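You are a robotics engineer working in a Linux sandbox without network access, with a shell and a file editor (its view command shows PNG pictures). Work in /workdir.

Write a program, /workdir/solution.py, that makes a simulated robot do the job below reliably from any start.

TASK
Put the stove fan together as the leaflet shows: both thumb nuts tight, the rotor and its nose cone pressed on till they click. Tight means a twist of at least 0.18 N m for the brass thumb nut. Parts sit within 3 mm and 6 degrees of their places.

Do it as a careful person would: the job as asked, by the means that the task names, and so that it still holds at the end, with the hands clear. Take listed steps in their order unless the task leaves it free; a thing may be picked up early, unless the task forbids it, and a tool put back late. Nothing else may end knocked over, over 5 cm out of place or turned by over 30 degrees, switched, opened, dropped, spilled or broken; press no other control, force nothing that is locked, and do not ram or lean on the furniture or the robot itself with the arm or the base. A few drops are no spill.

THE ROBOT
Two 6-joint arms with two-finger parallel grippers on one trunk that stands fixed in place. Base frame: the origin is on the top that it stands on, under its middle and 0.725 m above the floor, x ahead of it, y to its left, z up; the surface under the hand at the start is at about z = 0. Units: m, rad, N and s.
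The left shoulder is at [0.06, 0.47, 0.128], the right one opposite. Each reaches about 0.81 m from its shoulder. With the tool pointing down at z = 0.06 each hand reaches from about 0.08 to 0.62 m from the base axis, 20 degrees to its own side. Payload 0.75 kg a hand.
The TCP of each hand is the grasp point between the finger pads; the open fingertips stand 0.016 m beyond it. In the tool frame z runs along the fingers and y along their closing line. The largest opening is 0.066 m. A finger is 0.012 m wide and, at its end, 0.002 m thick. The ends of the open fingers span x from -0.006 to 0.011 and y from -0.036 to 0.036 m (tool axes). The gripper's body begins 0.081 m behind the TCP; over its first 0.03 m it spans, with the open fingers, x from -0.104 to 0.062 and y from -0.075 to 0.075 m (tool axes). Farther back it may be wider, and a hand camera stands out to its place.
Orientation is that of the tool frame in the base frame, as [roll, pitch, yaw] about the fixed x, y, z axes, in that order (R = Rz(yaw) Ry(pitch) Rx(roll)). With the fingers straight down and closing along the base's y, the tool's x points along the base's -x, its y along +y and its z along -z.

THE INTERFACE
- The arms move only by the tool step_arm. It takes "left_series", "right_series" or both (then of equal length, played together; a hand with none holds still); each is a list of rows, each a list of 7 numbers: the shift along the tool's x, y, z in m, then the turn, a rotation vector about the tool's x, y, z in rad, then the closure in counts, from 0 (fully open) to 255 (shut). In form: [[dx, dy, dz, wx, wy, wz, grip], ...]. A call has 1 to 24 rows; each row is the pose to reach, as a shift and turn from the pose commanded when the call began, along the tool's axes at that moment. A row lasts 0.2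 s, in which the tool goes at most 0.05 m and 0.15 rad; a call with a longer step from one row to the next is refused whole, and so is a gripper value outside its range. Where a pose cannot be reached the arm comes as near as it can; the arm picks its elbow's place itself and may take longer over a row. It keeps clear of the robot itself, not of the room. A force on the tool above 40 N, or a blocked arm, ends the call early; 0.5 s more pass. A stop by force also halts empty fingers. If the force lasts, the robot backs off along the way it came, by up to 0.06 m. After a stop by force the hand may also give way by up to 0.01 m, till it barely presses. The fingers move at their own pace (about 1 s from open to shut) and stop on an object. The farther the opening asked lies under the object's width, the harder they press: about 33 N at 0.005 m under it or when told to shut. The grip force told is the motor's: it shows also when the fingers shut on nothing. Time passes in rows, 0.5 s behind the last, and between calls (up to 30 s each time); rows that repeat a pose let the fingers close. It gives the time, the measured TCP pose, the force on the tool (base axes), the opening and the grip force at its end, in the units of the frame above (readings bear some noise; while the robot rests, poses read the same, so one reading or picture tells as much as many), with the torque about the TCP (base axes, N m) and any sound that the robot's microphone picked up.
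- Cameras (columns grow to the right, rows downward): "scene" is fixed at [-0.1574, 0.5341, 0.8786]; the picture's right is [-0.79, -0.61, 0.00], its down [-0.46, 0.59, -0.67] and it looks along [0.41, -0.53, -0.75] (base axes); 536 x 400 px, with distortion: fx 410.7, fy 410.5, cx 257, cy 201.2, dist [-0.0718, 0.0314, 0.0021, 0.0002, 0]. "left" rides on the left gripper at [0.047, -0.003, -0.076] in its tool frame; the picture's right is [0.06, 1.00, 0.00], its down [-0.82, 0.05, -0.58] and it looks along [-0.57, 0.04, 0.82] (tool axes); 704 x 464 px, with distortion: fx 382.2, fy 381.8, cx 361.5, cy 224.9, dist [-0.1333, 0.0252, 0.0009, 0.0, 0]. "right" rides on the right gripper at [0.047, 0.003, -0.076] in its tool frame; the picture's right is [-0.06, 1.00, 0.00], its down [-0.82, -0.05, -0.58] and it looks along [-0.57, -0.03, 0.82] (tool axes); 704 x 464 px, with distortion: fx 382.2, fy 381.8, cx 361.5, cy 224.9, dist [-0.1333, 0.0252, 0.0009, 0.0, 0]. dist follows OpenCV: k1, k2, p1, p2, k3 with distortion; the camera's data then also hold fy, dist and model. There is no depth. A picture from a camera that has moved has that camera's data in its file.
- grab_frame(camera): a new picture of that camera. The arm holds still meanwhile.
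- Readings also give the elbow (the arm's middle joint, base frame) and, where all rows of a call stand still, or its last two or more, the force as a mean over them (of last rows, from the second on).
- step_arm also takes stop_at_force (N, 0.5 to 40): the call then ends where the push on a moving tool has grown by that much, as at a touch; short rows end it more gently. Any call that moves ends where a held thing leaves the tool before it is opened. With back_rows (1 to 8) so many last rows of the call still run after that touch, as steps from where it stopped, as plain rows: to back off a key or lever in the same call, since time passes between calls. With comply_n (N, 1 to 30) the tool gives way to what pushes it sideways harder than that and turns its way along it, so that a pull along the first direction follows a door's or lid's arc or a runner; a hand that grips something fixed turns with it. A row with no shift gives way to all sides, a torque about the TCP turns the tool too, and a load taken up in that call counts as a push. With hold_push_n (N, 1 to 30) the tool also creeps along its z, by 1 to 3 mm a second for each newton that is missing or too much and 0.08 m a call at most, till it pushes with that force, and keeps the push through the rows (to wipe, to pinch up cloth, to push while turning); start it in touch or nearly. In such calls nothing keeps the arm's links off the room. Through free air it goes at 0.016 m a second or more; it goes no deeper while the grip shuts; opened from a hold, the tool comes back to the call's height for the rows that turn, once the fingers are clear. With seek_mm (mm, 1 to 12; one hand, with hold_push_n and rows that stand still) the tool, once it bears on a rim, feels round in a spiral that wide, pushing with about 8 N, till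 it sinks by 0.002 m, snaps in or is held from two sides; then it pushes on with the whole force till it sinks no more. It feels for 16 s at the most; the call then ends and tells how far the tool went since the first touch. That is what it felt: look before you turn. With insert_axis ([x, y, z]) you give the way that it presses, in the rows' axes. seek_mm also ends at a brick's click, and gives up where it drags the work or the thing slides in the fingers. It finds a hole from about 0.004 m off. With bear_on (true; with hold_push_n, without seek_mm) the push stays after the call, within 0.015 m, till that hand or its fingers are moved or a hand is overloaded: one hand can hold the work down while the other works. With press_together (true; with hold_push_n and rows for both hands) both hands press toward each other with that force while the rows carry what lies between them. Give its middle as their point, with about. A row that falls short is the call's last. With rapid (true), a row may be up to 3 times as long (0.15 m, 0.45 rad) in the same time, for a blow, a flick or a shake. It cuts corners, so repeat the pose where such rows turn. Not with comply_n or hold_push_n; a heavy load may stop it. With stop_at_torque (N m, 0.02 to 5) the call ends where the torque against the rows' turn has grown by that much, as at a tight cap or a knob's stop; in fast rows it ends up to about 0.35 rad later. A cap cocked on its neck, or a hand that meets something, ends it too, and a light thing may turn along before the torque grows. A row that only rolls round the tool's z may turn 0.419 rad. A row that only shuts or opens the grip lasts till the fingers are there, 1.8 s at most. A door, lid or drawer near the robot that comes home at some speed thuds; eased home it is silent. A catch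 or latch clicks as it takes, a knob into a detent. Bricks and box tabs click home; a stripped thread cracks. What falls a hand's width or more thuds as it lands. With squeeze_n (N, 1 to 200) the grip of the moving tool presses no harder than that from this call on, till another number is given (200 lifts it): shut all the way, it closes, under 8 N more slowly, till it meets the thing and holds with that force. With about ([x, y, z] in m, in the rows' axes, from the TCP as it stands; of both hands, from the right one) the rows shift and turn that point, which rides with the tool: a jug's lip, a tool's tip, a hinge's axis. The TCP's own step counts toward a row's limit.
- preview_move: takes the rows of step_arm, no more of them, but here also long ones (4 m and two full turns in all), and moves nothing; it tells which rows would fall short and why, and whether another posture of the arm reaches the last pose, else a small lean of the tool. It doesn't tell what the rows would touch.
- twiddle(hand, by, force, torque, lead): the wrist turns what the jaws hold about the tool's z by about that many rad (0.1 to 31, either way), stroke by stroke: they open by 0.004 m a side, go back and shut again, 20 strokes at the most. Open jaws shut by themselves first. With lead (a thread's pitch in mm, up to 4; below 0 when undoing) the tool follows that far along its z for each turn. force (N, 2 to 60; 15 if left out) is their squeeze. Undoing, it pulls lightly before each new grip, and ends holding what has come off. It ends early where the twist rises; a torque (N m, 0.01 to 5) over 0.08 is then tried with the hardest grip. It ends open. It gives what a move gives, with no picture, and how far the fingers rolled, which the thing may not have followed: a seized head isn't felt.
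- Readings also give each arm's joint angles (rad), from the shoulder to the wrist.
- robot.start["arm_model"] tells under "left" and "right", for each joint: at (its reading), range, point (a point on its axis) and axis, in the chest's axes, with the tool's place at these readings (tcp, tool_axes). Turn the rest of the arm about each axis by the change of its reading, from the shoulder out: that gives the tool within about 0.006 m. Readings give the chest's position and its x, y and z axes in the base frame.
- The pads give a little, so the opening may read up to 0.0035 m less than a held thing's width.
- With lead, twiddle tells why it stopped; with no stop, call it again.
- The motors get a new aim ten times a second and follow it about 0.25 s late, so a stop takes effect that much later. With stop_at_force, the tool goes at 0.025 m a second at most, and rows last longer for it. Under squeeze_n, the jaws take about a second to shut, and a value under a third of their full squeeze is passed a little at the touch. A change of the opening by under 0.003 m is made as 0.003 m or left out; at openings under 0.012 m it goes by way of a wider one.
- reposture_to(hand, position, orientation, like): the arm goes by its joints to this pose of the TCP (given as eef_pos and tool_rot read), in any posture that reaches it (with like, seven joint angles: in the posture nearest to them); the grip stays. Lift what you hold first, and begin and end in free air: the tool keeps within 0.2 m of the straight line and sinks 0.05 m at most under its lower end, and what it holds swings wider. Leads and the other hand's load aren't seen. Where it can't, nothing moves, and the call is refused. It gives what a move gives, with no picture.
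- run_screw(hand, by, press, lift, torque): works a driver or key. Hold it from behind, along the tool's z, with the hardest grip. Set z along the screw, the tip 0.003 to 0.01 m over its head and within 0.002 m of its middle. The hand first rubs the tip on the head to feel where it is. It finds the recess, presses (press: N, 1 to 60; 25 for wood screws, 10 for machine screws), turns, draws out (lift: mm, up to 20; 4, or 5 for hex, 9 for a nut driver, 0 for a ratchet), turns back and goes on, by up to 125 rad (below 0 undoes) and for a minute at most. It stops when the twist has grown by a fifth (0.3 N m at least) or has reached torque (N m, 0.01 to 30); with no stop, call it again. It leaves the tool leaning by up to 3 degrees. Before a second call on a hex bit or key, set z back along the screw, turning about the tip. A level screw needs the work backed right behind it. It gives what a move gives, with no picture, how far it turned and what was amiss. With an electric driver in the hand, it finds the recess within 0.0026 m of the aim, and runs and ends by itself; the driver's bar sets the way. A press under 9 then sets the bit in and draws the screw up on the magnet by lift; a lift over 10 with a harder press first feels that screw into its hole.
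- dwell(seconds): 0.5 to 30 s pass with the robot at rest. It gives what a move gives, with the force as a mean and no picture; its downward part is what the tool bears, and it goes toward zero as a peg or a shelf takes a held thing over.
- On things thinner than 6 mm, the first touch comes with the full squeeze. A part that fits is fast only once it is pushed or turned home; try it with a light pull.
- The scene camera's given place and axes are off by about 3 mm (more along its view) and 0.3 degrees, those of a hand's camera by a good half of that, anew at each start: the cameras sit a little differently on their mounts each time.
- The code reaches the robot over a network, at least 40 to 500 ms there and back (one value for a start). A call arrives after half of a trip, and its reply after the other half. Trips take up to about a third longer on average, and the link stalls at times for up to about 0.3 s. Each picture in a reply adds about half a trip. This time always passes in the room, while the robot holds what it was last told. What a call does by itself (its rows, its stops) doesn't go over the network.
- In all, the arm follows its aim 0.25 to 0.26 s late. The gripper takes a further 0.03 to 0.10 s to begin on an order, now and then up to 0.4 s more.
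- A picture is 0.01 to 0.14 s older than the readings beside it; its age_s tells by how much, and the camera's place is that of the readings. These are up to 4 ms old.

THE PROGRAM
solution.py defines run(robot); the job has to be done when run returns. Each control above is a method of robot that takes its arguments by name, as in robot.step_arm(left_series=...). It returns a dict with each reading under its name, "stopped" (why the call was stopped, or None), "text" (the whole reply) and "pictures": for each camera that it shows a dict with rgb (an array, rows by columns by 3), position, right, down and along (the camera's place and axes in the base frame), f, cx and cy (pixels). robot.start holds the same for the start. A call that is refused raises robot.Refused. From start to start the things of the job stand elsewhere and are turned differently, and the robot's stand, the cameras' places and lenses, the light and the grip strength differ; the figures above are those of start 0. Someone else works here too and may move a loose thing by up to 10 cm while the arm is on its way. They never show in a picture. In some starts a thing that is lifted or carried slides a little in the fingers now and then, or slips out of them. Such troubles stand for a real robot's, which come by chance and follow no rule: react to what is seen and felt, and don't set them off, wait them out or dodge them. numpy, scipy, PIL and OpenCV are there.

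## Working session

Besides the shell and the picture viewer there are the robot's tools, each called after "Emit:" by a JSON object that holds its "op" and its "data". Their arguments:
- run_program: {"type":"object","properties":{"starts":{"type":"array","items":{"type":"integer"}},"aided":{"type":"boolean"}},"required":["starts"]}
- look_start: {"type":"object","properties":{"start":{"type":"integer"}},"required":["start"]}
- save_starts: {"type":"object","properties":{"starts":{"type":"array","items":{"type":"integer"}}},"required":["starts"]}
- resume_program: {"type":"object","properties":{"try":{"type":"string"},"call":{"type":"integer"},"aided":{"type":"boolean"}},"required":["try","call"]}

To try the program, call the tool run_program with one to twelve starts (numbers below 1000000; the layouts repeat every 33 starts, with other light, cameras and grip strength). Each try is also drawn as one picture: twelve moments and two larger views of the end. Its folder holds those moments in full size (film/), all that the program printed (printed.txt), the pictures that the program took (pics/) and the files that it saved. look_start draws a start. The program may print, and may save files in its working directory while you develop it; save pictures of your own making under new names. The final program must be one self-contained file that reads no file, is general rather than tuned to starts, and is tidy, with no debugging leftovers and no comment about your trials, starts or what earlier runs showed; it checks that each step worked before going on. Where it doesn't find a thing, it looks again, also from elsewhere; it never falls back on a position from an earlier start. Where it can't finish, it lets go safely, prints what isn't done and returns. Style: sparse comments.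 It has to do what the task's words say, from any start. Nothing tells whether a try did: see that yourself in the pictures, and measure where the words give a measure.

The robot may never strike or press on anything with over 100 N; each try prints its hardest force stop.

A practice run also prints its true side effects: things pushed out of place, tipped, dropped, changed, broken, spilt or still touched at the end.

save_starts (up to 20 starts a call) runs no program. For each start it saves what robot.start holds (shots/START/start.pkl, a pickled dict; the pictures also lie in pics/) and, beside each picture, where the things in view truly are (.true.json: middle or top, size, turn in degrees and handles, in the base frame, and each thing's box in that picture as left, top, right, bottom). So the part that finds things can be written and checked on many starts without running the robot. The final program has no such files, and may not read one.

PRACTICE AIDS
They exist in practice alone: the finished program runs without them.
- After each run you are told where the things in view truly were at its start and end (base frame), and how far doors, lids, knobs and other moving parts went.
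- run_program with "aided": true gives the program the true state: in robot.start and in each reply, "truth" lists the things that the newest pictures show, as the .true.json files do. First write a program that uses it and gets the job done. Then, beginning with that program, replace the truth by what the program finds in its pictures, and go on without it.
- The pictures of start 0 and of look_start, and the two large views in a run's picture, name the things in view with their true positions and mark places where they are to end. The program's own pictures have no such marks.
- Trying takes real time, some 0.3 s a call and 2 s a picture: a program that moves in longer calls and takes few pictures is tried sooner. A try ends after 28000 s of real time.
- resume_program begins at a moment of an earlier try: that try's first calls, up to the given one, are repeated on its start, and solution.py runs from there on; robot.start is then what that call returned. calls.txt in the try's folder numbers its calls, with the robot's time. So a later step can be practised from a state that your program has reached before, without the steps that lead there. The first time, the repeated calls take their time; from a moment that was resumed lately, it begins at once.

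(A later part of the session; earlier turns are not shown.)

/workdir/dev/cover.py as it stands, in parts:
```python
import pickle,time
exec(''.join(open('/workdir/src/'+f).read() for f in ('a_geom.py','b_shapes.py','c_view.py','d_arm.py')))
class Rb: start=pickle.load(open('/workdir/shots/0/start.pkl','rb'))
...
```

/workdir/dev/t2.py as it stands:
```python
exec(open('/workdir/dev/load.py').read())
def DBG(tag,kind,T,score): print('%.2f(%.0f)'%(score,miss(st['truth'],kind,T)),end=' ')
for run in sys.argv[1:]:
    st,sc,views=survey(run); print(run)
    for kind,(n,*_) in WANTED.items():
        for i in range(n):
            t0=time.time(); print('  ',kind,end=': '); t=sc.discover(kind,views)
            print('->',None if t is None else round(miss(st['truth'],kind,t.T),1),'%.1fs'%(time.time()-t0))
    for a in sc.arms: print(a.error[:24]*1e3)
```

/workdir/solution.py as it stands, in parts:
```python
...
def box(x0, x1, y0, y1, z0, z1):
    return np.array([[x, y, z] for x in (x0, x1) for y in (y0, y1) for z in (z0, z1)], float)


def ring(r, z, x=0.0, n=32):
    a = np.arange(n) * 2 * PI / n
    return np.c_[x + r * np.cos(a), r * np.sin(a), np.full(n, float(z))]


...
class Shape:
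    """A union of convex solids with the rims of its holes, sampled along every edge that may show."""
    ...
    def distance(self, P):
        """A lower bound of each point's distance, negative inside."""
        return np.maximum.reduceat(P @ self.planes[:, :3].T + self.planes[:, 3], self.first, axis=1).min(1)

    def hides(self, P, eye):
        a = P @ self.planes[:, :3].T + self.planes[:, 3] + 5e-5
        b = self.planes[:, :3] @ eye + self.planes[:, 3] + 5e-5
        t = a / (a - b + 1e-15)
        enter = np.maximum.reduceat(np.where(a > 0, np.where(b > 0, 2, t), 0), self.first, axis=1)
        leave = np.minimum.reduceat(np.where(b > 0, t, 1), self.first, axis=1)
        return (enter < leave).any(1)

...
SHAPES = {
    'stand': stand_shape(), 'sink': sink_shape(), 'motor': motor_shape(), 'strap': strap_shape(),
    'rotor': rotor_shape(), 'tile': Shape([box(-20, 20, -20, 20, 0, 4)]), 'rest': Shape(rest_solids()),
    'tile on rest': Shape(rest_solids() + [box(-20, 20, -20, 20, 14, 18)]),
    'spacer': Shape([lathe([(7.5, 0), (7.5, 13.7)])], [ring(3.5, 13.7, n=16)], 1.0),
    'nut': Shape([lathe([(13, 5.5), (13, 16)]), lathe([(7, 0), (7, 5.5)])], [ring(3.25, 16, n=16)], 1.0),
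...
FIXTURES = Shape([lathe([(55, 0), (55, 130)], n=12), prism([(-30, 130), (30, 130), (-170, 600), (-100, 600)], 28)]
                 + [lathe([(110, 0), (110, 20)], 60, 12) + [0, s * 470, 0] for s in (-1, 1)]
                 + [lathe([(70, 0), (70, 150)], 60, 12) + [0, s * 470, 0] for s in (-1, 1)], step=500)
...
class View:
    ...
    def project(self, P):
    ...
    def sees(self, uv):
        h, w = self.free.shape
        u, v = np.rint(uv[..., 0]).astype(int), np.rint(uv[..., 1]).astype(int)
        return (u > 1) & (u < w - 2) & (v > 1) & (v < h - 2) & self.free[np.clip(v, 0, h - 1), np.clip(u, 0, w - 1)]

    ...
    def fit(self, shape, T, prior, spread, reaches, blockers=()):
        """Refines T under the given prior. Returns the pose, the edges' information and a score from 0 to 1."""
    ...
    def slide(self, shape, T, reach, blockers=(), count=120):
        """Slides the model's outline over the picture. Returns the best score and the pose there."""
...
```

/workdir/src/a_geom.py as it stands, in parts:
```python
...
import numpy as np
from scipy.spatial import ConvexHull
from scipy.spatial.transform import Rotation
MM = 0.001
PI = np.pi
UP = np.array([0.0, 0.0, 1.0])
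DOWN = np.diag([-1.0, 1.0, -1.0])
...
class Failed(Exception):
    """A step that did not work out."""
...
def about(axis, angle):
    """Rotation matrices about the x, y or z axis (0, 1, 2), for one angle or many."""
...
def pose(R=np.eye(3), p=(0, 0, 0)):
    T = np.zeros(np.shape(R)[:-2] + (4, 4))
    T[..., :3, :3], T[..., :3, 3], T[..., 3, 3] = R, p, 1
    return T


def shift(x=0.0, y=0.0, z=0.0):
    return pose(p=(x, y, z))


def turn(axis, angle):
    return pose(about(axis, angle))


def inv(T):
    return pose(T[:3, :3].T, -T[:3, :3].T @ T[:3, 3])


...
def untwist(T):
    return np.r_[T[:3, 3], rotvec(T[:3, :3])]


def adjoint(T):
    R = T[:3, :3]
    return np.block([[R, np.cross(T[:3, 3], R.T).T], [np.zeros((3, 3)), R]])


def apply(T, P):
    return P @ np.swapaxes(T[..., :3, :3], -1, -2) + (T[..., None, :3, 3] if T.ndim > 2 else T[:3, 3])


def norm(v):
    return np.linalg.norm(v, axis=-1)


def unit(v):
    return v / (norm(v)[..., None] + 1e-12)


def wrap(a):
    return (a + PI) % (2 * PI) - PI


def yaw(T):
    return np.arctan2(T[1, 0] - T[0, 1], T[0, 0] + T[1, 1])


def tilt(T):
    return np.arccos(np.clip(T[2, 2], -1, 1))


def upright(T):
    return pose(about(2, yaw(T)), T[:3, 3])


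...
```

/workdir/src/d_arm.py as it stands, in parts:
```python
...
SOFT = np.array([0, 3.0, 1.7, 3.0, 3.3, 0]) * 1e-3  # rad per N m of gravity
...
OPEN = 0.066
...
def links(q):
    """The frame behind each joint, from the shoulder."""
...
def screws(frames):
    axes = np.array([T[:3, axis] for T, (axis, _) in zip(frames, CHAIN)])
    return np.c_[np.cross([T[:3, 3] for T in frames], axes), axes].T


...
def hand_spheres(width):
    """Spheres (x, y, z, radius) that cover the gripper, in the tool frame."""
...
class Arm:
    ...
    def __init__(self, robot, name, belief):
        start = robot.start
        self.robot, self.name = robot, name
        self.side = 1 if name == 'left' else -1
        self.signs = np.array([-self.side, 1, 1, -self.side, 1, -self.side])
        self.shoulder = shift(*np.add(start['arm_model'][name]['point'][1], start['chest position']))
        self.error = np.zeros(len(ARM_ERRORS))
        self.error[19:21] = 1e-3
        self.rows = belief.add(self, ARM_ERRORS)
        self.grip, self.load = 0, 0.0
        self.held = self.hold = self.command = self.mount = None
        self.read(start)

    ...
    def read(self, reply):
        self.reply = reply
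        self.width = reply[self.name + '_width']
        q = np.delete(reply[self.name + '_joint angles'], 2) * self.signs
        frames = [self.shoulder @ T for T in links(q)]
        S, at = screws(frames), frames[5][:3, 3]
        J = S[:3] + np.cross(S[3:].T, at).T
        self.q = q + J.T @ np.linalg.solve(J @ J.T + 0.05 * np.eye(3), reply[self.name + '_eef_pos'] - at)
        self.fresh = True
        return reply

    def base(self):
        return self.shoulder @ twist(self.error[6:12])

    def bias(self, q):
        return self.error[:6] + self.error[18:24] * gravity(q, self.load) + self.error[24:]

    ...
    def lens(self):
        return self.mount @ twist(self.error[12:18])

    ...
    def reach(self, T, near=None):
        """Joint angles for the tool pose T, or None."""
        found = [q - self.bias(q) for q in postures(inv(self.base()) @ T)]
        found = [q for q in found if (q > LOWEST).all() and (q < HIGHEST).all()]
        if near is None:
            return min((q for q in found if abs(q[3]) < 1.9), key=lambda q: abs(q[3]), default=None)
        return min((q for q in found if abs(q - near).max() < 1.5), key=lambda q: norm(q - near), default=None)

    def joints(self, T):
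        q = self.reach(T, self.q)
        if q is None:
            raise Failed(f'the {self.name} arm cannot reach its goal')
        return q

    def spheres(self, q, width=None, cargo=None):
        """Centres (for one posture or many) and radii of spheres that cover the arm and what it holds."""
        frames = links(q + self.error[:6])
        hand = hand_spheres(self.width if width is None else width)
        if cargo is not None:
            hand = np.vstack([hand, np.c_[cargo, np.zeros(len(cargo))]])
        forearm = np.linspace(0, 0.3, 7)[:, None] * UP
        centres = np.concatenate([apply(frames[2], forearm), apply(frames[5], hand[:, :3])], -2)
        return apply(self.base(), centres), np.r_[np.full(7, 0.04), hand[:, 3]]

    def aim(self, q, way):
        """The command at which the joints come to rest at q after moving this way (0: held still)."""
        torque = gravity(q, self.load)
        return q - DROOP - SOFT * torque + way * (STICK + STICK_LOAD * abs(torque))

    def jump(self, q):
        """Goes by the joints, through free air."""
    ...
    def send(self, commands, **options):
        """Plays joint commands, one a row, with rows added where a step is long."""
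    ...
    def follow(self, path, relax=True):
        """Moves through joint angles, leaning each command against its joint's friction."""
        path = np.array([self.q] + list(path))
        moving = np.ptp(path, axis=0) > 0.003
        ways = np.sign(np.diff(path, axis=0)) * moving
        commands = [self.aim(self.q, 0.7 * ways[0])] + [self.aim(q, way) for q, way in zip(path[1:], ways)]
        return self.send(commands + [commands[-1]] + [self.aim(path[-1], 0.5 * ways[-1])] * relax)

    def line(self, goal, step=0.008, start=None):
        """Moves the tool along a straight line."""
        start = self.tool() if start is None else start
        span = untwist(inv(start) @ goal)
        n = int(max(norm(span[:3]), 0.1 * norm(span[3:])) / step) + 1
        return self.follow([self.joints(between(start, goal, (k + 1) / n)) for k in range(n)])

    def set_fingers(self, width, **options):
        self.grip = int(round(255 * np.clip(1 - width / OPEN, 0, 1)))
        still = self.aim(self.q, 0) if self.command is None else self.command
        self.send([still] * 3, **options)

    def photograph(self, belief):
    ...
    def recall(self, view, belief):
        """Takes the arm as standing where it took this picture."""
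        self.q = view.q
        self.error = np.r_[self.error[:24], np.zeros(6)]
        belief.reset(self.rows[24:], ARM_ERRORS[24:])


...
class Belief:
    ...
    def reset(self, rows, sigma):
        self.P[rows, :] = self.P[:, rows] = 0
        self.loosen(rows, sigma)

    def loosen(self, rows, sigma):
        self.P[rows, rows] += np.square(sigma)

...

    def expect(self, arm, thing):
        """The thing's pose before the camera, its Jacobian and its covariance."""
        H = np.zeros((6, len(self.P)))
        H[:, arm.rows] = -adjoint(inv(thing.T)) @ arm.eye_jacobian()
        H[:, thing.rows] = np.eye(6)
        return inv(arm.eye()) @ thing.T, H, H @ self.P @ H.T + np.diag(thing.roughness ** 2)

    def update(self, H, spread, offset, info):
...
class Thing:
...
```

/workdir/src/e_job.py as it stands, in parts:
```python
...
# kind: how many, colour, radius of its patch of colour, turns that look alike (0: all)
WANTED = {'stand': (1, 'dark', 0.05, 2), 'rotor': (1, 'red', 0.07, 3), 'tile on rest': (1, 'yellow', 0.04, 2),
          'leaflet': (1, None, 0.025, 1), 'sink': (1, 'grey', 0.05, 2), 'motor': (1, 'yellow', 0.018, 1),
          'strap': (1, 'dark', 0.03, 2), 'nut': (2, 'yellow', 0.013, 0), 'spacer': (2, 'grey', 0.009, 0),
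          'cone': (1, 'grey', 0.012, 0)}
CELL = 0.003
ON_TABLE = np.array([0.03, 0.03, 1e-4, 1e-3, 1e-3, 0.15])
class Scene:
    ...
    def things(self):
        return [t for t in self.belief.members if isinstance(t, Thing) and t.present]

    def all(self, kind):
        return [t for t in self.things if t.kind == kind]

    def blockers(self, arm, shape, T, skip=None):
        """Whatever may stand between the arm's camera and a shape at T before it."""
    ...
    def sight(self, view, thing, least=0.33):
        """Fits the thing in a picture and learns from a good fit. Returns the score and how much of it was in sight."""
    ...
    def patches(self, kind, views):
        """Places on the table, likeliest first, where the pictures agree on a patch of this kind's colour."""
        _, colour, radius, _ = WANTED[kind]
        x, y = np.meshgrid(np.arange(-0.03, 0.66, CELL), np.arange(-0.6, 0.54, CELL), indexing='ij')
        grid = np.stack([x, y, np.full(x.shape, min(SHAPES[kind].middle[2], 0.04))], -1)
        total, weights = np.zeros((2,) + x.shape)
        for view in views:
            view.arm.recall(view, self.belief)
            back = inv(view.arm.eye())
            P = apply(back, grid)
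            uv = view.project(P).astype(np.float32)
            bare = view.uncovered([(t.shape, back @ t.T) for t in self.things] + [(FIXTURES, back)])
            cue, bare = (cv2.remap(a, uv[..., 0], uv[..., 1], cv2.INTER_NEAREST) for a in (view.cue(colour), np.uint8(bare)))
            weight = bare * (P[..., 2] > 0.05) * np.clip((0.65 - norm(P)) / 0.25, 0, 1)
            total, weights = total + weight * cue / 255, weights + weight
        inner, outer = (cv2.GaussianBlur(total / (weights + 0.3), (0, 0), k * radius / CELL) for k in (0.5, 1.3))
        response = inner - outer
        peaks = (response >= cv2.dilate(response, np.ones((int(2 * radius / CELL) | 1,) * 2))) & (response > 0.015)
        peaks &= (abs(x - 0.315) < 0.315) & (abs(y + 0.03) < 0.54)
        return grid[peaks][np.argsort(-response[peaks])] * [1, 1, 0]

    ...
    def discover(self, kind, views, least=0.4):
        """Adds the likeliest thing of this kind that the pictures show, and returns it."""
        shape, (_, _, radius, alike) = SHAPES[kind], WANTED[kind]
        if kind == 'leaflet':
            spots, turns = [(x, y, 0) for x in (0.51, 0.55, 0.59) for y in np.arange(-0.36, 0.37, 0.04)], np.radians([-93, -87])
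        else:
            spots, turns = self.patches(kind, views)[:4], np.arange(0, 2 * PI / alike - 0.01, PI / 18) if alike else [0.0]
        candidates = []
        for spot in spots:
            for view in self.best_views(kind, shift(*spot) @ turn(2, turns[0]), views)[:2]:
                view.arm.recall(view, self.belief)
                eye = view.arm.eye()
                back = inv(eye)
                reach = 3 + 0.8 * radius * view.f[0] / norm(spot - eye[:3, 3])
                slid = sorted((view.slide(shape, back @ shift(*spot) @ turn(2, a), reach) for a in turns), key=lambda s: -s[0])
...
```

```bash
cd /workdir/src
python3 - <<'E'
s=open('e_job.py').read()
s=s.replace('''        inner, outer = (cv2.GaussianBlur(total / (weights + 0.3), (0, 0), k * radius / CELL) for k in (0.5, 1.3))
        response = inner - outer
''','''        mean = total / (weights + 0.3)
        away = norm(np.stack(np.mgrid[-40:41, -40:41], -1)) * CELL
        around = 1.0 * (abs(away - 1.3 * SHAPES[kind].radius - 0.012) < 0.009)
        clutter = cv2.filter2D(mean, -1, around / around.sum())
        response = cv2.GaussianBlur(mean, (0, 0), 0.5 * radius / CELL) - (3 if radius < 0.02 else 1) * clutter
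''').replace("self.patches(kind, views)[:4]","self.patches(kind, views)[:4 if alike else 7]")
open('e_job.py','w').write(s)
s=open('d_arm.py').read()
s=s.replace('''    def set_fingers(self''','''    def point_jacobian(self, q, point):
        """How a point of the tool moves and the tool turns with each joint."""
        frames = [self.base() @ T for T in links(q + self.bias(q))]
        S = screws(frames)
        return np.vstack([S[:3] + np.cross(S[3:].T, apply(frames[5], point)).T, S[3:]])

    def nudge(self, target, which):
        """Backs the chosen joints off and lands them anew, while friction holds the others."""
        way = np.where(target >= self.q, 1, -1) * which
        way[2] = -1 * which[2]
        goal = np.where(which, target, self.q)
        self.send([self.aim(goal - way * 0.016, -way)] * 2
                  + [self.aim(goal - way * back, way) for back in (0.012, 0.008, 0.004, 0, 0)] + [self.aim(goal, 0)])

    def settle(self, goal, point, within):
        """Sets the joints so that lowering the shoulder alone will bring a point of the tool to its goal."""
        ideal = self.joints(goal)
        J = self.point_jacobian(ideal, point)
        J = J - np.outer(J[:, 1], J[2]) / J[2, 1]
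        for _ in range(25):
            off = self.q - ideal
            miss = J @ off
            DBG('settle', miss, off)
            if norm(miss[:2]) < within and norm(miss[3:5]) < 25 * within and abs(miss[5]) < 15 * within:
                return
            target, which = ideal.copy(), abs(off) > np.array([0.005, 9, 0.008, 0.02, 0.02, 0.02])
            if not which.any():
                change = -np.linalg.solve(J[[0, 1, 5], 3:], miss[[0, 1, 5]])
                target[3:] = self.q[3:] + change
                which[3:] = abs(change) > np.array([3, 3, 10]) * within
                if not which.any() or norm((miss + J[:, 3:] @ change)[3:5]) > 25 * within:
                    target, which = ideal, np.isin(np.arange(6), (0, 2, 3, 4)) & (abs(off) > 0.002)
            self.nudge(target, which)

    def lower(self, height, point, push):
        """Lowers a point of the tool by the shoulder alone, pushing with about `push` N at most. Returns what is left."""
        lever = -self.point_jacobian(self.q, point)[2, 1]
        give = push * lever * SOFT[1]
        way = np.eye(6)[1]
        command = self.aim(self.q, 0.8 * way)
        for _ in range(30):
            left = apply(self.tool(), point)[2] - height
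            excess = command[1] - self.aim(self.q, way)[1]
            DBG('lower', left, excess)
            if left < 0.0004 or excess > give:
                break
            step = max(min(0.8 * left / lever, give + 0.003 - excess), 0.0015)
            before, command = command, self.aim(self.q, 0)
            command[1] = before[1] + step
            self.send(list(np.linspace(before, command, 2 + int(step / 0.005))[1:]) + [command])
        return left

    def set_fingers(self''')
s=s.replace('''    def expect(self''','''    def tie(self, thing, parent, sigma):
        """The thing's place now follows from its parent's, within sigma."""
        A = adjoint(inv(thing.T) @ parent.T)
        self.P[thing.rows] = A @ self.P[parent.rows]
        self.P[:, thing.rows] = self.P[:, parent.rows] @ A.T
        self.loosen(thing.rows, sigma)

    def shake(self, things, sigma):
        """These things may have moved together, by a twist of the first."""
        G = np.zeros((len(self.P), 6))
        for thing in things:
            G[thing.rows] = adjoint(inv(thing.T) @ things[0].T) * sigma
        self.P += G @ G.T

    def expect(self''')
s=s.replace("self.held = self.hold = self.command = self.mount = None","self.held = self.hold = self.command = self.mount = None")
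s=s.replace("        self.fresh = True\n","")
s=s.replace('''    def spheres(self, q, width=None, cargo=None):
        """Centres (for one posture or many) and radii of spheres that cover the arm and what it holds."""
        frames = links(q + self.error[:6])
        hand = hand_spheres(self.width if width is None else width)
        if cargo is not None:
            hand = np.vstack([hand, np.c_[cargo, np.zeros(len(cargo))]])
''','''    def spheres(self, q, width=None):
        """Centres (for one posture or many) and radii of spheres that cover the arm and what it holds."""
        frames = links(q + self.error[:6])
        hand = hand_spheres(self.width if width is None else width)
        if self.held:
            hand = np.vstack([hand, np.pad(apply(self.hold, self.held.shape.P[::7]), ((0, 0), (0, 1)))])
''')
open('d_arm.py','w').write(s)
E
cat > f_hands.py <<'E'

# ---------------------------------------------------------------- moving and handling

# Lookouts of an arm: distance and bearing from its shoulder, pitch and roll of the hand, height.
LOOKOUTS = [(0.32, 0.15, 0.2, 0.6, 0.28), (0.38, 0.55, 0.2, -0.5, 0.28), (0.45, 0.7, 0.05, 0.0, 0.28),
            (0.42, 0.8, 0.0, 1.6, 0.28), (0.42, 1.0, -0.15, -0.6, 0.28), (0.38, 1.3, 0.1, 0.4, 0.28),
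            (0.22, 1.25, 0.0, -0.2, 0.28), (0.22, 0.65, 0.2, 0.3, 0.28), (0.26, 0.65, 0.0, 1.7, 0.28),
            (0.2, 0.0, 0.1, 0.2, 0.28)]
FINGERTIP = 0.015
# kind: height of the fingertips on it, its width there, turns of the hand (None: any), mass
GRASPS = {'stand': (0.096, 0.0358, (0, PI), 0.5), 'tile': (-0.0025, 0.04, (PI / 2, -PI / 2), 0.02),
          'sink': (0.010, 0.04, (0, PI), 0.15), 'motor': (0.016, 0.028, (PI / 2, -PI / 2), 0.05),
          'strap': (0.008, 0.0357, (PI / 2, -PI / 2), 0.02), 'spacer': (0.004, 0.015, None, 0.01),
          'nut': (0.006, 0.026, None, 0.03), 'rotor': (0.013, 0.024, np.arange(3) * 2 * PI / 3, 0.03),
          'cone': (0.002, 0.022, None, 0.01)}


class Lost(Failed):
    """The thing is not where it was thought to be."""


class Hands(Scene):
    """Collision-free moves, looks, picking up and setting down."""

    def clearance(self, arm, path, width=None, ignore=(), extra=(), table=True):
        """The smallest gap round the arm at each posture."""
        centres, radii = arm.spheres(np.array(path), width)
        gaps = centres[..., 2] - radii if table else np.ones(centres.shape[:-1])
        for shape, T in [(t.shape, t.T) for t in self.things if t not in ignore] + [(FIXTURES, np.eye(4)), *extra]:
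            local = apply(inv(T), centres)
            near = norm(local - shape.middle) < shape.size + radii + 0.04
            if near.any():
                gaps[near] = np.minimum(gaps[near], shape.distance(local[near]) - np.broadcast_to(radii, near.shape)[near])
        return gaps.min(-1)

    def apart(self, arm, path):
        """The gap to the other arm at each posture."""
        other = self.left if arm is self.right else self.right
        (a, ra), (b, rb) = arm.spheres(np.array(path)), other.spheres(other.q)
        return (cdist(a.reshape(-1, 3), b) - rb).min(1).reshape(len(a), -1).__sub__(ra).min(1)

    def passable(self, arm, stops, margin=0.025):
        path = np.vstack([np.linspace(a, b, 2 + int(abs((b - a) / [1, 1, 1, 2, 2, 4]).max() / 0.025))
                          for a, b in zip(stops, stops[1:])])
        gaps = np.minimum(self.clearance(arm, path), self.apart(arm, path))
        gone = np.r_[0, np.cumsum(norm(np.diff(links(path)[5][:, :3, 3], axis=0)))]
        need = np.minimum(margin, np.minimum(gaps[0] + 0.15 * gone, gaps[-1] + 0.15 * (gone[-1] - gone)) - 0.002)
        return (gaps >= need).all()

    def route(self, arm, goal):
        """Postures that lead to the goal through free air."""
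        if self.passable(arm, [arm.q, goal]):
            return [goal]
        chance = np.random.default_rng(0)
        for attempt in range(150):
            stops = []
            for s in ([0.5], [0, 1], [0], [1], [0, 0.5, 1])[attempt % 5]:
                T = arm.tool(arm.q + s * (goal - arm.q))
                inward = unit((arm.shoulder[:3, 3] - T[:3, 3]) * [1, 1, 0])
                T[2, 3] = max(T[2, 3], min(0.12 + 0.01 * attempt, 0.32) * chance.uniform(0.75, 1))
                T[:3, 3] += inward * chance.uniform(0, min(0.004 * attempt, 0.2) * (1 if s == 0.5 else 0.5))
                stops.append(arm.reach(T, arm.q + s * (goal - arm.q)))
            if all(q is not None for q in stops) and self.passable(arm, [arm.q, *stops, goal]):
                return stops + [goal]
        raise Failed(f'no free way for the {arm.name} arm')

    def travel(self, arm, goal):
        other = self.left if arm is self.right else self.right
        if self.apart(arm, [goal])[0] < 0.05:
            self.park(other)
        for q in self.route(arm, goal):
            if arm.held and arm.held.kind == 'stand':
                arm.follow(np.linspace(arm.q, q, 2 + int(abs((q - arm.q) / [1, 1, 1, 2, 2, 3]).max() / 0.04))[1:])
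            else:
                arm.jump(q)

    def lookout(self, arm, distance, bearing, pitch, roll, height):
        T = arm.shoulder @ turn(2, -arm.side * bearing) @ shift(distance, 0, height - arm.shoulder[2, 3])
        return arm.reach(T @ turn(1, pitch) @ turn(2, -arm.side * roll) @ pose(DOWN))

    def park(self, arm):
        home = self.lookout(arm, *LOOKOUTS[-1])
        if abs(arm.q - home).max() > 0.1:
            self.travel(arm, home)

    def take_over(self, arm):
        """Clears the other arm out of this one's way."""
        self.park(self.left if arm is self.right else self.right)

    def look(self, arm, *first):
        """Takes a picture and fits the given things, then the others. Returns the given things' scores."""
        view = self.view = arm.photograph(self.belief)
        self.belief.loosen(arm.rows[:6], np.full(6, 2e-4))
        scores = [self.sight(view, thing) for thing in first]
        for thing in self.things:
            if thing not in first and thing.kind != 'leaflet' and norm(thing.T[:3, 3] - arm.eye()[:3, 3]) < 0.4:
                self.sight(view, thing, least=0.55)
        DBG('look', self, view, first, scores)
        return scores

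    def viewpoints(self, arm, target, distance):
        """Free postures that show a point from above and from the sides, easiest first."""
        bearing = np.arctan2(*(target - arm.shoulder[:3, 3])[1::-1])
        for swing, slope in ((0, 1.15), (0.9, 1.05), (-0.9, 1.05), (0, 0.8), (0.5, 0.75), (-0.5, 0.75), (1.8, 1.2), (-1.8, 1.2), (0, 0.55)):
            R = about(2, bearing + swing) @ about(1, PI / 2 + slope + 0.17 - 0.61) @ about(2, 0)
            T = pose(R)
            T[:3, 3] = target - apply(T @ arm.lens(), distance * np.array([0, -0.17, 0.985]))
            q = arm.reach(T)
            if q is not None and self.clearance(arm, [q])[0] > 0.025:
                yield q

    def holds(self, thing, leans=(0,)):
        """Poses in the hand at which the thing may be gripped."""
        tip, _, turns, _ = GRASPS[thing.kind]
        for lean in leans:
            for a in (np.arange(12) * PI / 6 if turns is None or (lean and thing.kind == 'rotor') else turns):
                grip = shift(z=tip + 0.005 + 0.006 * abs(lean)) @ turn(2, a) @ pose(DOWN) @ turn(1, lean)
                yield inv(grip @ shift(0 if thing.kind == 'nut' else -0.0015, 0, 0.005 - FINGERTIP))

    def above(self, arm, T, rise):
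        """A posture over the tool pose T, drawn in toward the shoulder if need be."""
        inward = unit((arm.shoulder[:3, 3] - T[:3, 3]) * [1, 1, 0])
        near = arm.reach(T)
        for pull in (0, 0.15, 0.3, 0.45) if near is not None else ():
            q = arm.reach(shift(*rise * (UP + pull * inward)) @ T, near)
            if q is not None and q[2] > 0.6:
                return q

    def access(self, arm, thing, T, hold, extra=()):
        """How awkward it is to grip the thing at T this way (None: impossible), and the opening for it."""
        tool = T @ inv(hold)
        low, high = arm.reach(tool), self.above(arm, tool, 0.07)
        if high is None or low[2] < 0.55 or max(abs(low[5]), abs(high[5])) > 2.85:
            return None, 0
        own = [t for t in self.things if t is thing or (t.kind == 'rest' and thing.kind == 'tile')]
        for spare in (0.03, 0.016):
            opening = min(GRASPS[thing.kind][1] + spare, OPEN)
            gap = self.clearance(arm, np.linspace(low, high, 5), opening, own, extra, table=False).min()
            if gap > 0.008:
                return 0.1 * abs(low[5]) + 0.5 / low[2] + 0.02 / min(gap, 0.04) + 4 * (PI - tilt(tool)), opening
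        return None, 0

    def options(self, thing, T=None, arms=None, leans=(0,), extra=()):
        """The ways to pick a thing up: awkwardness, arm, pose in the hand."""
        found = [(self.access(arm, thing, thing.T if T is None else T, hold, extra)[0], arm, hold)
                 for arm in arms or self.arms for hold in self.holds(thing, leans)]
        return sorted((o for o in found if o[0] is not None), key=lambda o: o[0])

    def pick(self, arm, thing, hold):
        _, width, _, mass = GRASPS[thing.kind]
        opening = self.access(arm, thing, thing.T, hold)[1]
        self.take_over(arm)
        arm.set_fingers(OPEN)
        self.belief.loosen(thing.rows, ON_TABLE * [0.03, 0.03, 0, 0, 0, 0.1 * (GRASPS[thing.kind][2] is not None)])
        self.travel(arm, self.above(arm, thing.T @ inv(hold), 0.07))
        for rise in (0.045, None):
            if self.look(arm, thing)[0][0] < 0.33:
                raise Lost(f'the {thing.kind} is not where it was')
            if rise:
                arm.line(arm.tool(self.above(arm, thing.T @ inv(hold), rise)))
        goal = thing.T @ inv(hold)
        pads = np.array([0, 0, 0.01])
        arm.set_fingers(opening)
        arm.line(shift(z=0.007) @ goal)
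        arm.settle(goal, pads, 0.001)
        if arm.lower(apply(goal, pads)[2], pads, 7) > 0.002:
            raise Failed(f'the fingers met something over the {thing.kind}')
        start = inv(arm.tool()) @ thing.T
        arm.set_fingers(0)
        DBG('grip', thing.kind, arm.width, untwist(inv(hold) @ start))
        if abs(arm.width - width + 0.001) > 0.004:
            raise Failed(f'the grip on the {thing.kind} is {arm.width / MM:.0f} mm wide')
        arm.held, arm.hold, thing.present = thing, shift(start[0, 3] - hold[0, 3], 0, start[2, 3] - hold[2, 3]) @ hold, False
        self.check_hold(arm, 0.3)
        arm.load = mass
        arm.line(shift(z=0.015) @ arm.tool(), 0.004)
        arm.line(arm.tool(self.above(arm, goal, 0.075)))

    def check_hold(self, arm, doubt=1.0, *things):
        """Measures how the thing sits in the fingers."""
        thing = arm.held
        if abs(arm.width - GRASPS[thing.kind][1]) > 0.006:
            raise Lost(f'the {thing.kind} slipped out of the fingers')
        view = self.view = arm.photograph(self.belief)
        A = adjoint(inv(arm.hold) @ shift(z=0.01))
        sigma = np.array([2 * doubt + 0.3, 0.7, 2 * doubt + 0.3, 8, 80 * doubt, 8]) * 1e-3
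        spread = A @ np.diag(sigma ** 2) @ A.T
        T = inv(arm.lens()) @ arm.hold
        tries = [view.fit(thing.shape, start, T, spread, (8, 6, 4, 3, 2, 2))
                 for start in (T, view.slide(thing.shape, T, 4 + 20 * doubt)[1])]
        found, _, score = max(tries, key=lambda t: t[2])
        DBG('hold', self, view, arm, found, score)
        if score > 0.25:
            arm.hold = arm.lens() @ found
        return [self.sight(view, t, 0.5) for t in things]

    def release(self, arm, spare, rise):
        """Lets go and lifts the hand straight off."""
        thing = arm.held
        thing.T, thing.present = arm.tool() @ arm.hold, True
        arm.held, arm.load = None, 0.0
        arm.send([arm.aim(arm.q, 0)])
        arm.set_fingers(min(GRASPS[thing.kind][1] + spare, OPEN))
        arm.line(shift(z=0.025) @ arm.tool(), 0.004)
        arm.line(arm.tool(self.above(arm, arm.tool(), rise - 0.025)))
        arm.set_fingers(OPEN)

    def set_down(self, arm, T):
        """Stands the held thing on the table at T."""
        thing = arm.held
        self.travel(arm, self.above(arm, T @ inv(arm.hold), 0.075))
        self.check_hold(arm)
        goal = T @ inv(arm.hold)
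        arm.line(shift(z=0.012) @ goal)
        arm.lower(-0.004, arm.hold[:3, 3], 5)
        self.release(arm, 0.025, 0.07)
        thing.T = upright(thing.T)
        thing.T[2, 3] = 0
        self.belief.reset(thing.rows, ON_TABLE * [0.1, 0.1, 1, 1, 1, 0.3 if GRASPS[thing.kind][2] is not None else 0.01])
        if self.look(arm, thing)[0][0] < 0.33:
            raise Lost(f'the {thing.kind} is not where it was put')

E
sed -i 's/^from scipy.spatial import ConvexHull/&\nfrom scipy.spatial.distance import cdist/' a_geom.py
cat > g_fan.py <<'E'

# ---------------------------------------------------------------- the job

STUD = 0.036
FAN = Shape([box(-60, 60, -43, 43, 0, 8), box(-35, 35, -24, 24, 0, 110), box(-81, 81, -42, 24, 100, 180)], step=500)
# kind: height of its seat on the stand, height at which it must find its way in, turns that fit,
# height at which it hovers, opening of the fingers to let go
SEATS = {'tile': (0.108, 0.110, np.arange(4) * PI / 2, 0.119, 0.012), 'sink': (0.112, 0.174, (0, PI), 0.181, 0.016),
         'motor': (0.1322, 0.1372, (0,), 0.150, 0.007), 'strap': (0.1452, 0.174, (0, PI), 0.181, 0.006),
         'spacer': (0.1494, 0.174, np.arange(12) * PI / 6, 0.181, 0.014),
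         'nut': (0.1631, 0.174, np.arange(12) * PI / 6, 0.181, 0.014)}


class Job(Hands):
    def __init__(self, robot):
        super().__init__(robot)
        self.stand = None

    @property
    def fan(self):
        return [self.stand] + [t for t in self.things if t.mounted]

    def loose(self, kind):
        return [t for t in self.all(kind) if not t.mounted]

    def survey(self):
        views = []
        for arm in self.arms:
            arm.jump(self.lookout(arm, *LOOKOUTS[-1]))
        for arm in self.arms:
            for spot in LOOKOUTS:
                arm.jump(self.lookout(arm, *spot))
                views.append(arm.photograph(self.belief))
        DBG('survey', views)
        postures_now = [arm.q for arm in self.arms]
        for kind, (count, *_) in WANTED.items():
            for _ in range(count):
                self.discover(kind, views)
        self.stand = self.all('stand')[0]
        self.find_dial(views)
        for arm, q in zip(self.arms, postures_now):
            arm.q = q
        for rest in self.all('tile on rest'):
            rest.kind, rest.shape = 'rest', SHAPES['rest']
            self.belief.tie(Thing('tile', rest.T @ shift(z=0.014), np.zeros(6), self.belief), rest, ON_TABLE * [0.02, 0.02, 1, 1, 1, 0.1])

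    def find_dial(self, views):
        """Turns the stand's frame so that the bright dial is on its -y side. Returns how sure that is."""
        stand, sums = self.stand, []
        for side in (-1, 1):
            face = np.c_[ring(6, 0, n=8)[:, 0], np.full(8, side * 21.9), ring(6, 0, n=8)[:, 1] + 26] * MM
            column, ratios = face * [2, 17.6 / 21.9, 1] + 0.052 * UP, []
            for view in views:
                view.arm.recall(view, self.belief)
                T = inv(view.arm.eye()) @ stand.T
                eye = inv(T)[:3, 3]
                uv = view.project(apply(T, np.vstack([face, column])))
                hidden = any(s.hides(apply(inv(P) @ T, face), inv(P)[:3, 3]).any()
                             for s, P in self.blockers(view.arm, stand.shape, T))
                if side * unit(eye - face[0])[1] > 0.3 and view.sees(uv).all() and not hidden:
                    light = view.image[np.rint(uv[:, 1]).astype(int), np.rint(uv[:, 0]).astype(int)].mean(1) + 0.03
                    ratios.append(np.log(np.median(light[:8]) / np.median(light[8:])))
            sums.append(np.sum(np.minimum(ratios, 1) - 0.4))
        DBG('dial', sums)
        if sums[1] > sums[0]:
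            stand.T = stand.T @ turn(2, PI)
            self.belief.P[stand.rows[[0, 1, 3, 4]]] *= -1
            self.belief.P[:, stand.rows[[0, 1, 3, 4]]] *= -1
        return abs(sums[0] - sums[1])

    def in_the_way(self, site):
        """The loose things that the fan would cover or screen if it stood at the site."""
        self.stand.present = False
        near = [t for t in self.things if t.kind in GRASPS and norm(t.T[:2, 3] - site[:2, 3]) < 0.22]
        found = [t for t in near if FAN.distance(apply(inv(site) @ t.T, t.shape.P)).min() < 0.015
                 or not self.options(t, extra=[(FAN, site)])]
        self.stand.present = True
        return found

    def shift_aside(self, thing, suits):
        """Sets a thing down at the nearest free place that suits."""
        others = [t for t in self.things if t is not thing]
        spots = sorted(((x, y) for x in np.arange(0.1, 0.47, 0.03) for y in np.arange(-0.42, 0.43, 0.03)),
                       key=lambda p: norm(p - thing.T[:2, 3]))
        for _, arm, hold in (self.options(thing) or self.options(thing, leans=(0.25, -0.25, 0.45, -0.45)))[:6]:
            for spot in spots:
                swing = np.subtract(*[np.arctan2(*(p - arm.shoulder[:2, 3])[::-1]) for p in (np.array(spot), thing.T[:2, 3])])
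                T = pose(about(2, swing + yaw(thing.T)), (*spot, 0))
                outline = apply(T, thing.shape.P[::5])
                if (min(s.distance(apply(inv(P), outline)).min() for s, P in [(t.shape, t.T) for t in others] + [(FIXTURES, np.eye(4))]) > 0.035
                        and self.access(arm, thing, T, hold)[0] is not None and suits(T)):
                    self.pick(arm, thing, hold)
                    return self.set_down(arm, T)
        raise Failed(f'no way to move the {thing.kind}')

    def place_stand(self):
        """Stands the stand where both arms reach it, with the dial toward the right arm."""
        stand = self.stand
        sites = [shift(x, y) for x in (0.18, 0.2, 0.22, 0.24) for y in (0, -0.02, 0.02)]
        site = min(sites, key=lambda T: len(self.in_the_way(T)) + 5 * norm(T[:2, 3] - [0.2, 0]))
        DBG('site', site[:2, 3], [t.kind for t in self.in_the_way(site)])
        for thing in self.in_the_way(site):
            self.shift_aside(thing, lambda T: FAN.distance(apply(inv(site) @ T, thing.shape.P)).min() > 0.04
                             and self.options(thing, T, extra=[(FAN, site)]))
        ways = [(cost + second, arm, hold) for cost, arm, hold in self.options(stand)
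                for second in [self.access(arm, stand, site, hold)[0]] if second is not None]
        if not ways:
            raise Failed('no way to move the stand')
        _, arm, hold = min(ways, key=lambda w: w[0])
        self.pick(arm, stand, hold)
        self.set_down(arm, site)

    def inspect(self, arm, seat, hold):
        """Looks at the fan with the empty hand, from where that hand will work."""
        self.take_over(arm)
        arm.set_fingers(OPEN)
        self.belief.shake(self.fan, np.array([1, 1, 0, 0, 0, 10]) * 1e-3)
        tool = seat @ inv(hold)
        for offset in (shift(0.0, -0.03 * -arm.side, 0), np.eye(4)):
            T = offset @ tool
            T[2, 3] = 0.225
            self.travel(arm, arm.reach(T))
            scores = self.look(arm, *self.fan)
        if max(score for score, _ in scores) < 0.33:
            raise Lost('the stand is not where it was')

    def seat(self, kind, x, a, z=None):
        """Where a part belongs, by the part that guides it."""
        guide = self.all('sink')[0] if kind == 'motor' else self.stand
        T = upright(guide.T)
        T = pose(about(2, yaw(T) + PI * (abs(wrap(yaw(T) - yaw(self.stand.T))) > 2)), T[:3, 3]) @ shift(x) @ turn(2, a)
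        T[2, 3] = SEATS[kind][0] if z is None else z
        return T

    def ways_to_fit(self, thing, x, T=None):
        """Awkwardness, arm, pose in the hand and turn on the fan for each way to carry a part straight to its seat."""
        ways = []
        for cost, arm, hold in self.options(thing, T)[:8]:
            for a in SEATS[thing.kind][2]:
                tool = self.seat(thing.kind, x, a) @ inv(hold)
                across = abs(tool[:3, 1] @ self.stand.T[:3, 1]) > 0.9
                q = arm.reach(shift(z=SEATS[thing.kind][3] - SEATS[thing.kind][0] + 0.025) @ tool)
                if q is not None and q[2] > 0.5 and abs(q[5]) < 2.8 and across != (thing.kind in ('motor', 'strap')):
                    ways.append((cost + 0.3 * abs(q[5]) + 0.5 * (tool[0, 0] > 0.7), arm, hold, a))
        return sorted(ways, key=lambda w: w[0])

    def bring(self, kind, x=0.0):
        """Picks a part up and lets it hover over its seat. Returns the arm and the part's turn on the fan."""
        thing = min(self.loose(kind), key=lambda t: (self.ways_to_fit(t, x) or [[99]])[0][0])
        if not self.ways_to_fit(thing, x):
            self.shift_aside(thing, lambda T: self.ways_to_fit(thing, x, T))
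        _, arm, hold, a = self.ways_to_fit(thing, x)[0]
        self.inspect(arm, self.seat(kind, x, a), hold)
        self.pick(arm, thing, hold)
        self.travel(arm, arm.reach(self.seat(kind, x, a, max(SEATS[kind][3] + 0.022, 0.2)) @ inv(arm.hold)))
        self.check_hold(arm)
        return arm, a

    def lead_in(self, arm, x, a, depth, offset=(0, 0)):
        """Lowers the held part into the mouth of its seat. Returns how far it stayed above that depth."""
        kind = arm.held.kind
        _, mouth, _, hover, _ = SEATS[kind]
        arm.line(self.seat(kind, x, a, hover) @ inv(arm.hold))
        self.check_hold(arm, 0.5, *self.fan)
        arm.settle(shift(*offset) @ self.seat(kind, x, a, mouth) @ inv(arm.hold), arm.hold[:3, 3], 0.0003)
        self.check_hold(arm, 0.2, *self.fan)
        DBG('aimed', self, arm, self.seat(kind, x, a, mouth))
        return arm.lower(mouth - depth, arm.hold[:3, 3], 6)

    def fit_part(self, kind, x=0.0):
        rest, mouth, _, hover, spare = SEATS[kind]
        arm, a = self.bring(kind, x)
        thing = arm.held
        left = self.lead_in(arm, x, a, 0.006)
        DBG('in', kind, left)
        if mouth - rest > 0.01:
            arm.line(self.seat(kind, x, a, rest + 0.005) @ inv(arm.hold), 0.004)
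            left = arm.lower(rest - 0.004, arm.hold[:3, 3], 6)
        DBG('seated', kind, untwist(inv(self.seat(kind, x, a)) @ arm.tool() @ arm.hold))
        self.release(arm, spare, 0.222 - arm.tool()[2, 3])
        thing.T, thing.mounted = self.seat(kind, x, a), True
        self.belief.tie(thing, self.stand, np.array([0.7, 0.7, 2, 20, 20, 15]) * 1e-3)
        self.belief.shake(self.fan, np.array([1, 1, 0, 0, 0, 10]) * 1e-3)
        self.look(arm, *self.fan)
        DBG('result', kind, untwist(inv(self.seat(kind, x, a)) @ thing.T))

    def steps(self):
        return [('survey', self.survey), ('stand', self.place_stand)] + [
            (kind, lambda kind=kind, x=x: self.fit_part(kind, x))
            for kind, x in (('tile', 0), ('sink', 0), ('motor', 0), ('strap', 0), ('spacer', STUD), ('spacer', -STUD))]

E
cat > tail_dev.py <<'E'

import pickle, os, time, traceback, sys
np.set_printoptions(precision=1,suppress=True,linewidth=220)
class Rec:
    def __init__(s,robot): s.r=robot; s.n=0; s.start=robot.start; s.Refused=robot.Refused; s.truth=robot.start.get('truth'); s.seen=set()
    def __getattr__(s,name):
        f=getattr(s.r,name)
        def g(**kw):
            s.n+=1
            try: r=f(**kw)
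            except s.Refused as e: print(s.n,'REFUSED',name,e); raise
            if r.get('truth'): s.truth=r['truth']
            if name!='grab_frame':
                for l in r['text'].split('\n'):
                    if l and not l.startswith(('time_s','left_','right_','chest','left joints','right joints')): print('   [%d] %s'%(s.n,l[:300]))
            return r
        return g
REC=None; NPIC=[0]
def draw(view,items):
    im=cv2.resize(((view.rgb[...,::-1]/255.)**0.75*255).astype(np.uint8),None,fx=2,fy=2,interpolation=cv2.INTER_CUBIC)
    for k,(sh,T) in enumerate(items):
        for u in view.outline(sh,T,[o for o in items if o[1] is not T])[1]: cv2.circle(im,tuple(np.rint((u*2+.5)*16).astype(int)),12,[(0,255,0),(0,0,255),(255,128,0),(255,0,255),(0,255,255)][k%5],-1,cv2.LINE_AA,4)
    return np.ascontiguousarray(im[::-1,::-1])
def DBG(tag,*a):
    n=REC.n
    if tag in('look','hold'):
        job,view=a[:2]; arm=view.arm; back=inv(arm.eye())
        items=[(t.shape,back@t.T) for t in job.things if t.kind!='leaflet' and norm((back@t.T)[:3,3])<0.45 and (back@t.T)[2,3]>0.02]
        if tag=='hold': items=[(arm.held.shape,a[3])]+items; print(n,'hold',arm.held.kind,'%.2f'%a[4],untwist(arm.lens()@a[3]@inv(arm.hold))*1e3,'w %.1f'%(arm.width*1e3))
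        else: print(n,'look',arm.name,' '.join('%s %.2f/%.1f'%(t.kind,*s) for t,s in zip(a[2],a[3])))
        os.makedirs('dbg',exist_ok=True); cv2.imwrite('dbg/%04d.jpg'%n,draw(view,items))
        pickle.dump(dict(tag=tag,q=view.q,width=arm.width,arm=arm.name,lens=arm.lens(),eye=arm.eye(),things=[(t.kind,t.T,t.mounted) for t in job.things],held=arm.held and arm.held.kind,hold=arm.hold,found=a[3] if tag=='hold' else None),open('dbg/%04d.pkl'%n,'wb'))
    elif tag=='survey':
        out=[dict(pic=dict(rgb=v.rgb,f=v.f[0],fy=v.f[1],cx=v.c[0],cy=v.c[1],dist=v.k),q=v.q,width=0.066,arm=v.arm.name,mount=v.arm.mount) for v in a[0]]
        pickle.dump((REC.start,out),open('survey.pkl','wb'))
    elif tag=='cand': print('   cand',a[0],(a[1][:2,3]*1e3).round(),'%.2f'%a[2])
    elif tag=='aimed':
        job,arm,T=a; print(n,'aimed',untwist(inv(T)@arm.tool()@arm.hold)*1e3)
    else: print('  ' if tag in('settle','lower') else '',n,tag,*[np.asarray(x)*1e3 if isinstance(x,(np.ndarray,float)) else x for x in a])
def run(robot):
    global REC
    REC=Rec(robot); sys.modules[__name__]=sys.modules.get(__name__) or type(sys)(__name__); sys.modules[__name__].__dict__.update(globals())
    first=0
    if RESUME:
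        job,first,REC.n=pickle.load(open(RESUME,'rb'))
        for arm in job.arms: arm.robot=REC
        for t in job.belief.members:
            if isinstance(t,Thing): t.shape=SHAPES[t.kind]
    else: job=Job(REC)
    for k,(name,step) in enumerate(job.steps()):
        if k<first: continue
        if k:
            job.view=None
            for arm in job.arms: arm.robot=None; arm.reply={key:v for key,v in arm.reply.items() if key!='pictures'}
            pickle.dump((job,k,REC.n),open('ck%02d.pkl'%k,'wb'))
            for arm in job.arms: arm.robot=REC
        print('=====',k,name,'call',REC.n,flush=True)
        try: step()
        except Exception: traceback.print_exc(file=sys.stdout); break
E
cat > mk.sh <<'E'
cd /workdir/src; (cat [a-h]_*.py; echo "RESUME='$2'"; cat $1) > ../solution.py; python3 -c "import ast;ast.parse(open('/workdir/solution.py').read())"
E
mv e_job.py e_scene.py; sh mk.sh tail_dev.py
cd ../dev; cat > t3.py <<'E'
exec(open('/workdir/dev/load.py').read())
def DBG(tag,*a):
    if tag!='cand': print(tag,*a)
for run in sys.argv[1:]:
    st,sc,views=survey(run); print(run); sc.__class__=Job
    for kind,(n,*_) in WANTED.items():
        for i in range(n): t=sc.discover(kind,views); print(kind,None if t is None else round(miss(st['truth'],kind,t.T)),end='; ')
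    sc.stand=sc.all('stand')[0]; sc.find_dial(views); print(np.degrees(yaw(sc.stand.T)),[t['yaw'] for t in st['truth'] if 'stand' in t['name']])
    for a in sc.arms: print([sc.lookout(a,*l) is not None for l in LOOKOUTS].count(False),end=' ')
    t0=time.time()
    print([(x,y,[t.kind for t in sc.in_the_way(shift(x,y))]) for x in (0.18,0.22) for y in (0,)],time.time()-t0, len(sc.options(sc.stand)))
E
export OMP_NUM_THREADS=1 OPENBLAS_NUM_THREADS=1; python3 t3.py ../runs/013_start{1,4,6,12} > /tmp/o1 2>&1 & python3 t3.py ../runs/013_start{16,20,27,31}; wait; cat /tmp/o1
```

```text
../runs/013_start16
stand 3; rotor 25; tile on rest 3; leaflet 4; sink 3; motor 5; strap 4; nut 4; nut 5; spacer 3; spacer 2; cone 3; dial [np.float32(-2.1606932), np.float64(0.0)]
-88.32054562763177 [-89.0]
0 0 [(0.18, 0, ['nut', 'spacer', 'spacer']), (0.22, 0, ['nut', 'spacer', 'spacer'])] 0.23534345626831055 4
../runs/013_start20
stand 4; rotor 27; tile on rest 7; leaflet 9; sink 8; motor 7; strap 8; nut 7; nut 8; spacer 8; spacer 8; cone 8; dial [np.float64(0.0), np.float32(-1.4772986)]
52.22494742237379 [52.0]
0 0 [(0.18, 0, ['sink']), (0.22, 0, ['sink'])] 0.05898904800415039 1
../runs/013_start27
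stand 3; rotor 3; tile on rest 6; leaflet 4; sink 4; motor 5; strap 6; nut 4; nut 4; spacer 5; spacer 6; cone 5; dial [np.float32(-0.8078029), np.float32(1.2)]
-122.42008552102632 [-123.0]
0 0 [(0.18, 0, []), (0.22, 0, [])] 0.2524127960205078 3
../runs/013_start31
stand 1; rotor 27; tile on rest 2; leaflet 4; sink 3; motor 3; strap 3; nut 6; nut 7; spacer 5; spacer 4; cone 522; dial [np.float32(0.6), np.float32(-0.824148)]
62.54285740934818 [62.0]
0 0 [(0.18, 0, ['sink', 'spacer']), (0.22, 0, ['sink', 'spacer', 'spacer'])] 0.32123780250549316 3
../runs/013_start1
stand 12; rotor 19; tile on rest 11; leaflet 15; sink 13; motor 12; strap 11; nut 17; nut 16; spacer 17; spacer 17; cone 17; dial [np.float32(0.6), np.float32(-0.7359135)]
133.11807912087616 [133.0]
0 0 [(0.18, 0, ['cone']), (0.22, 0, ['cone'])] 0.2621450424194336 4
../runs/013_start4
stand 2; rotor 25; tile on rest 6; leaflet 7; sink 5; motor 4; strap 3; nut 3; nut 3; spacer 3; spacer None; cone 344; dial [np.float64(0.0), np.float32(-1.4172963)]
102.02328676493207 [102.0]
0 0 [(0.18, 0, ['sink', 'nut']), (0.22, 0, ['sink', 'nut'])] 0.054158687591552734 2
../runs/013_start6
stand 7; rotor 29; tile on rest 9; leaflet 10; sink 9; motor 8; strap 7; nut 9; nut 7; spacer 6; spacer 6; cone 219; dial [np.float32(1.8000001), np.float32(-2.0725482)]
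-0.7554636915620455 [-1.0]
0 0 [(0.18, 0, []), (0.22, 0, [])] 0.013998031616210938 4
../runs/013_start12
stand 6; rotor 32; tile on rest 9; leaflet 999; sink 9; motor 12; strap 7; nut 13; nut 12; spacer 9; spacer 15; cone 14; dial [np.float32(-2.0511353), np.float64(0.0)]
-85.72593776796462 [-87.0]
0 0 [(0.18, 0, ['sink']), (0.22, 0, ['sink'])] 0.13887715339660645 2
```

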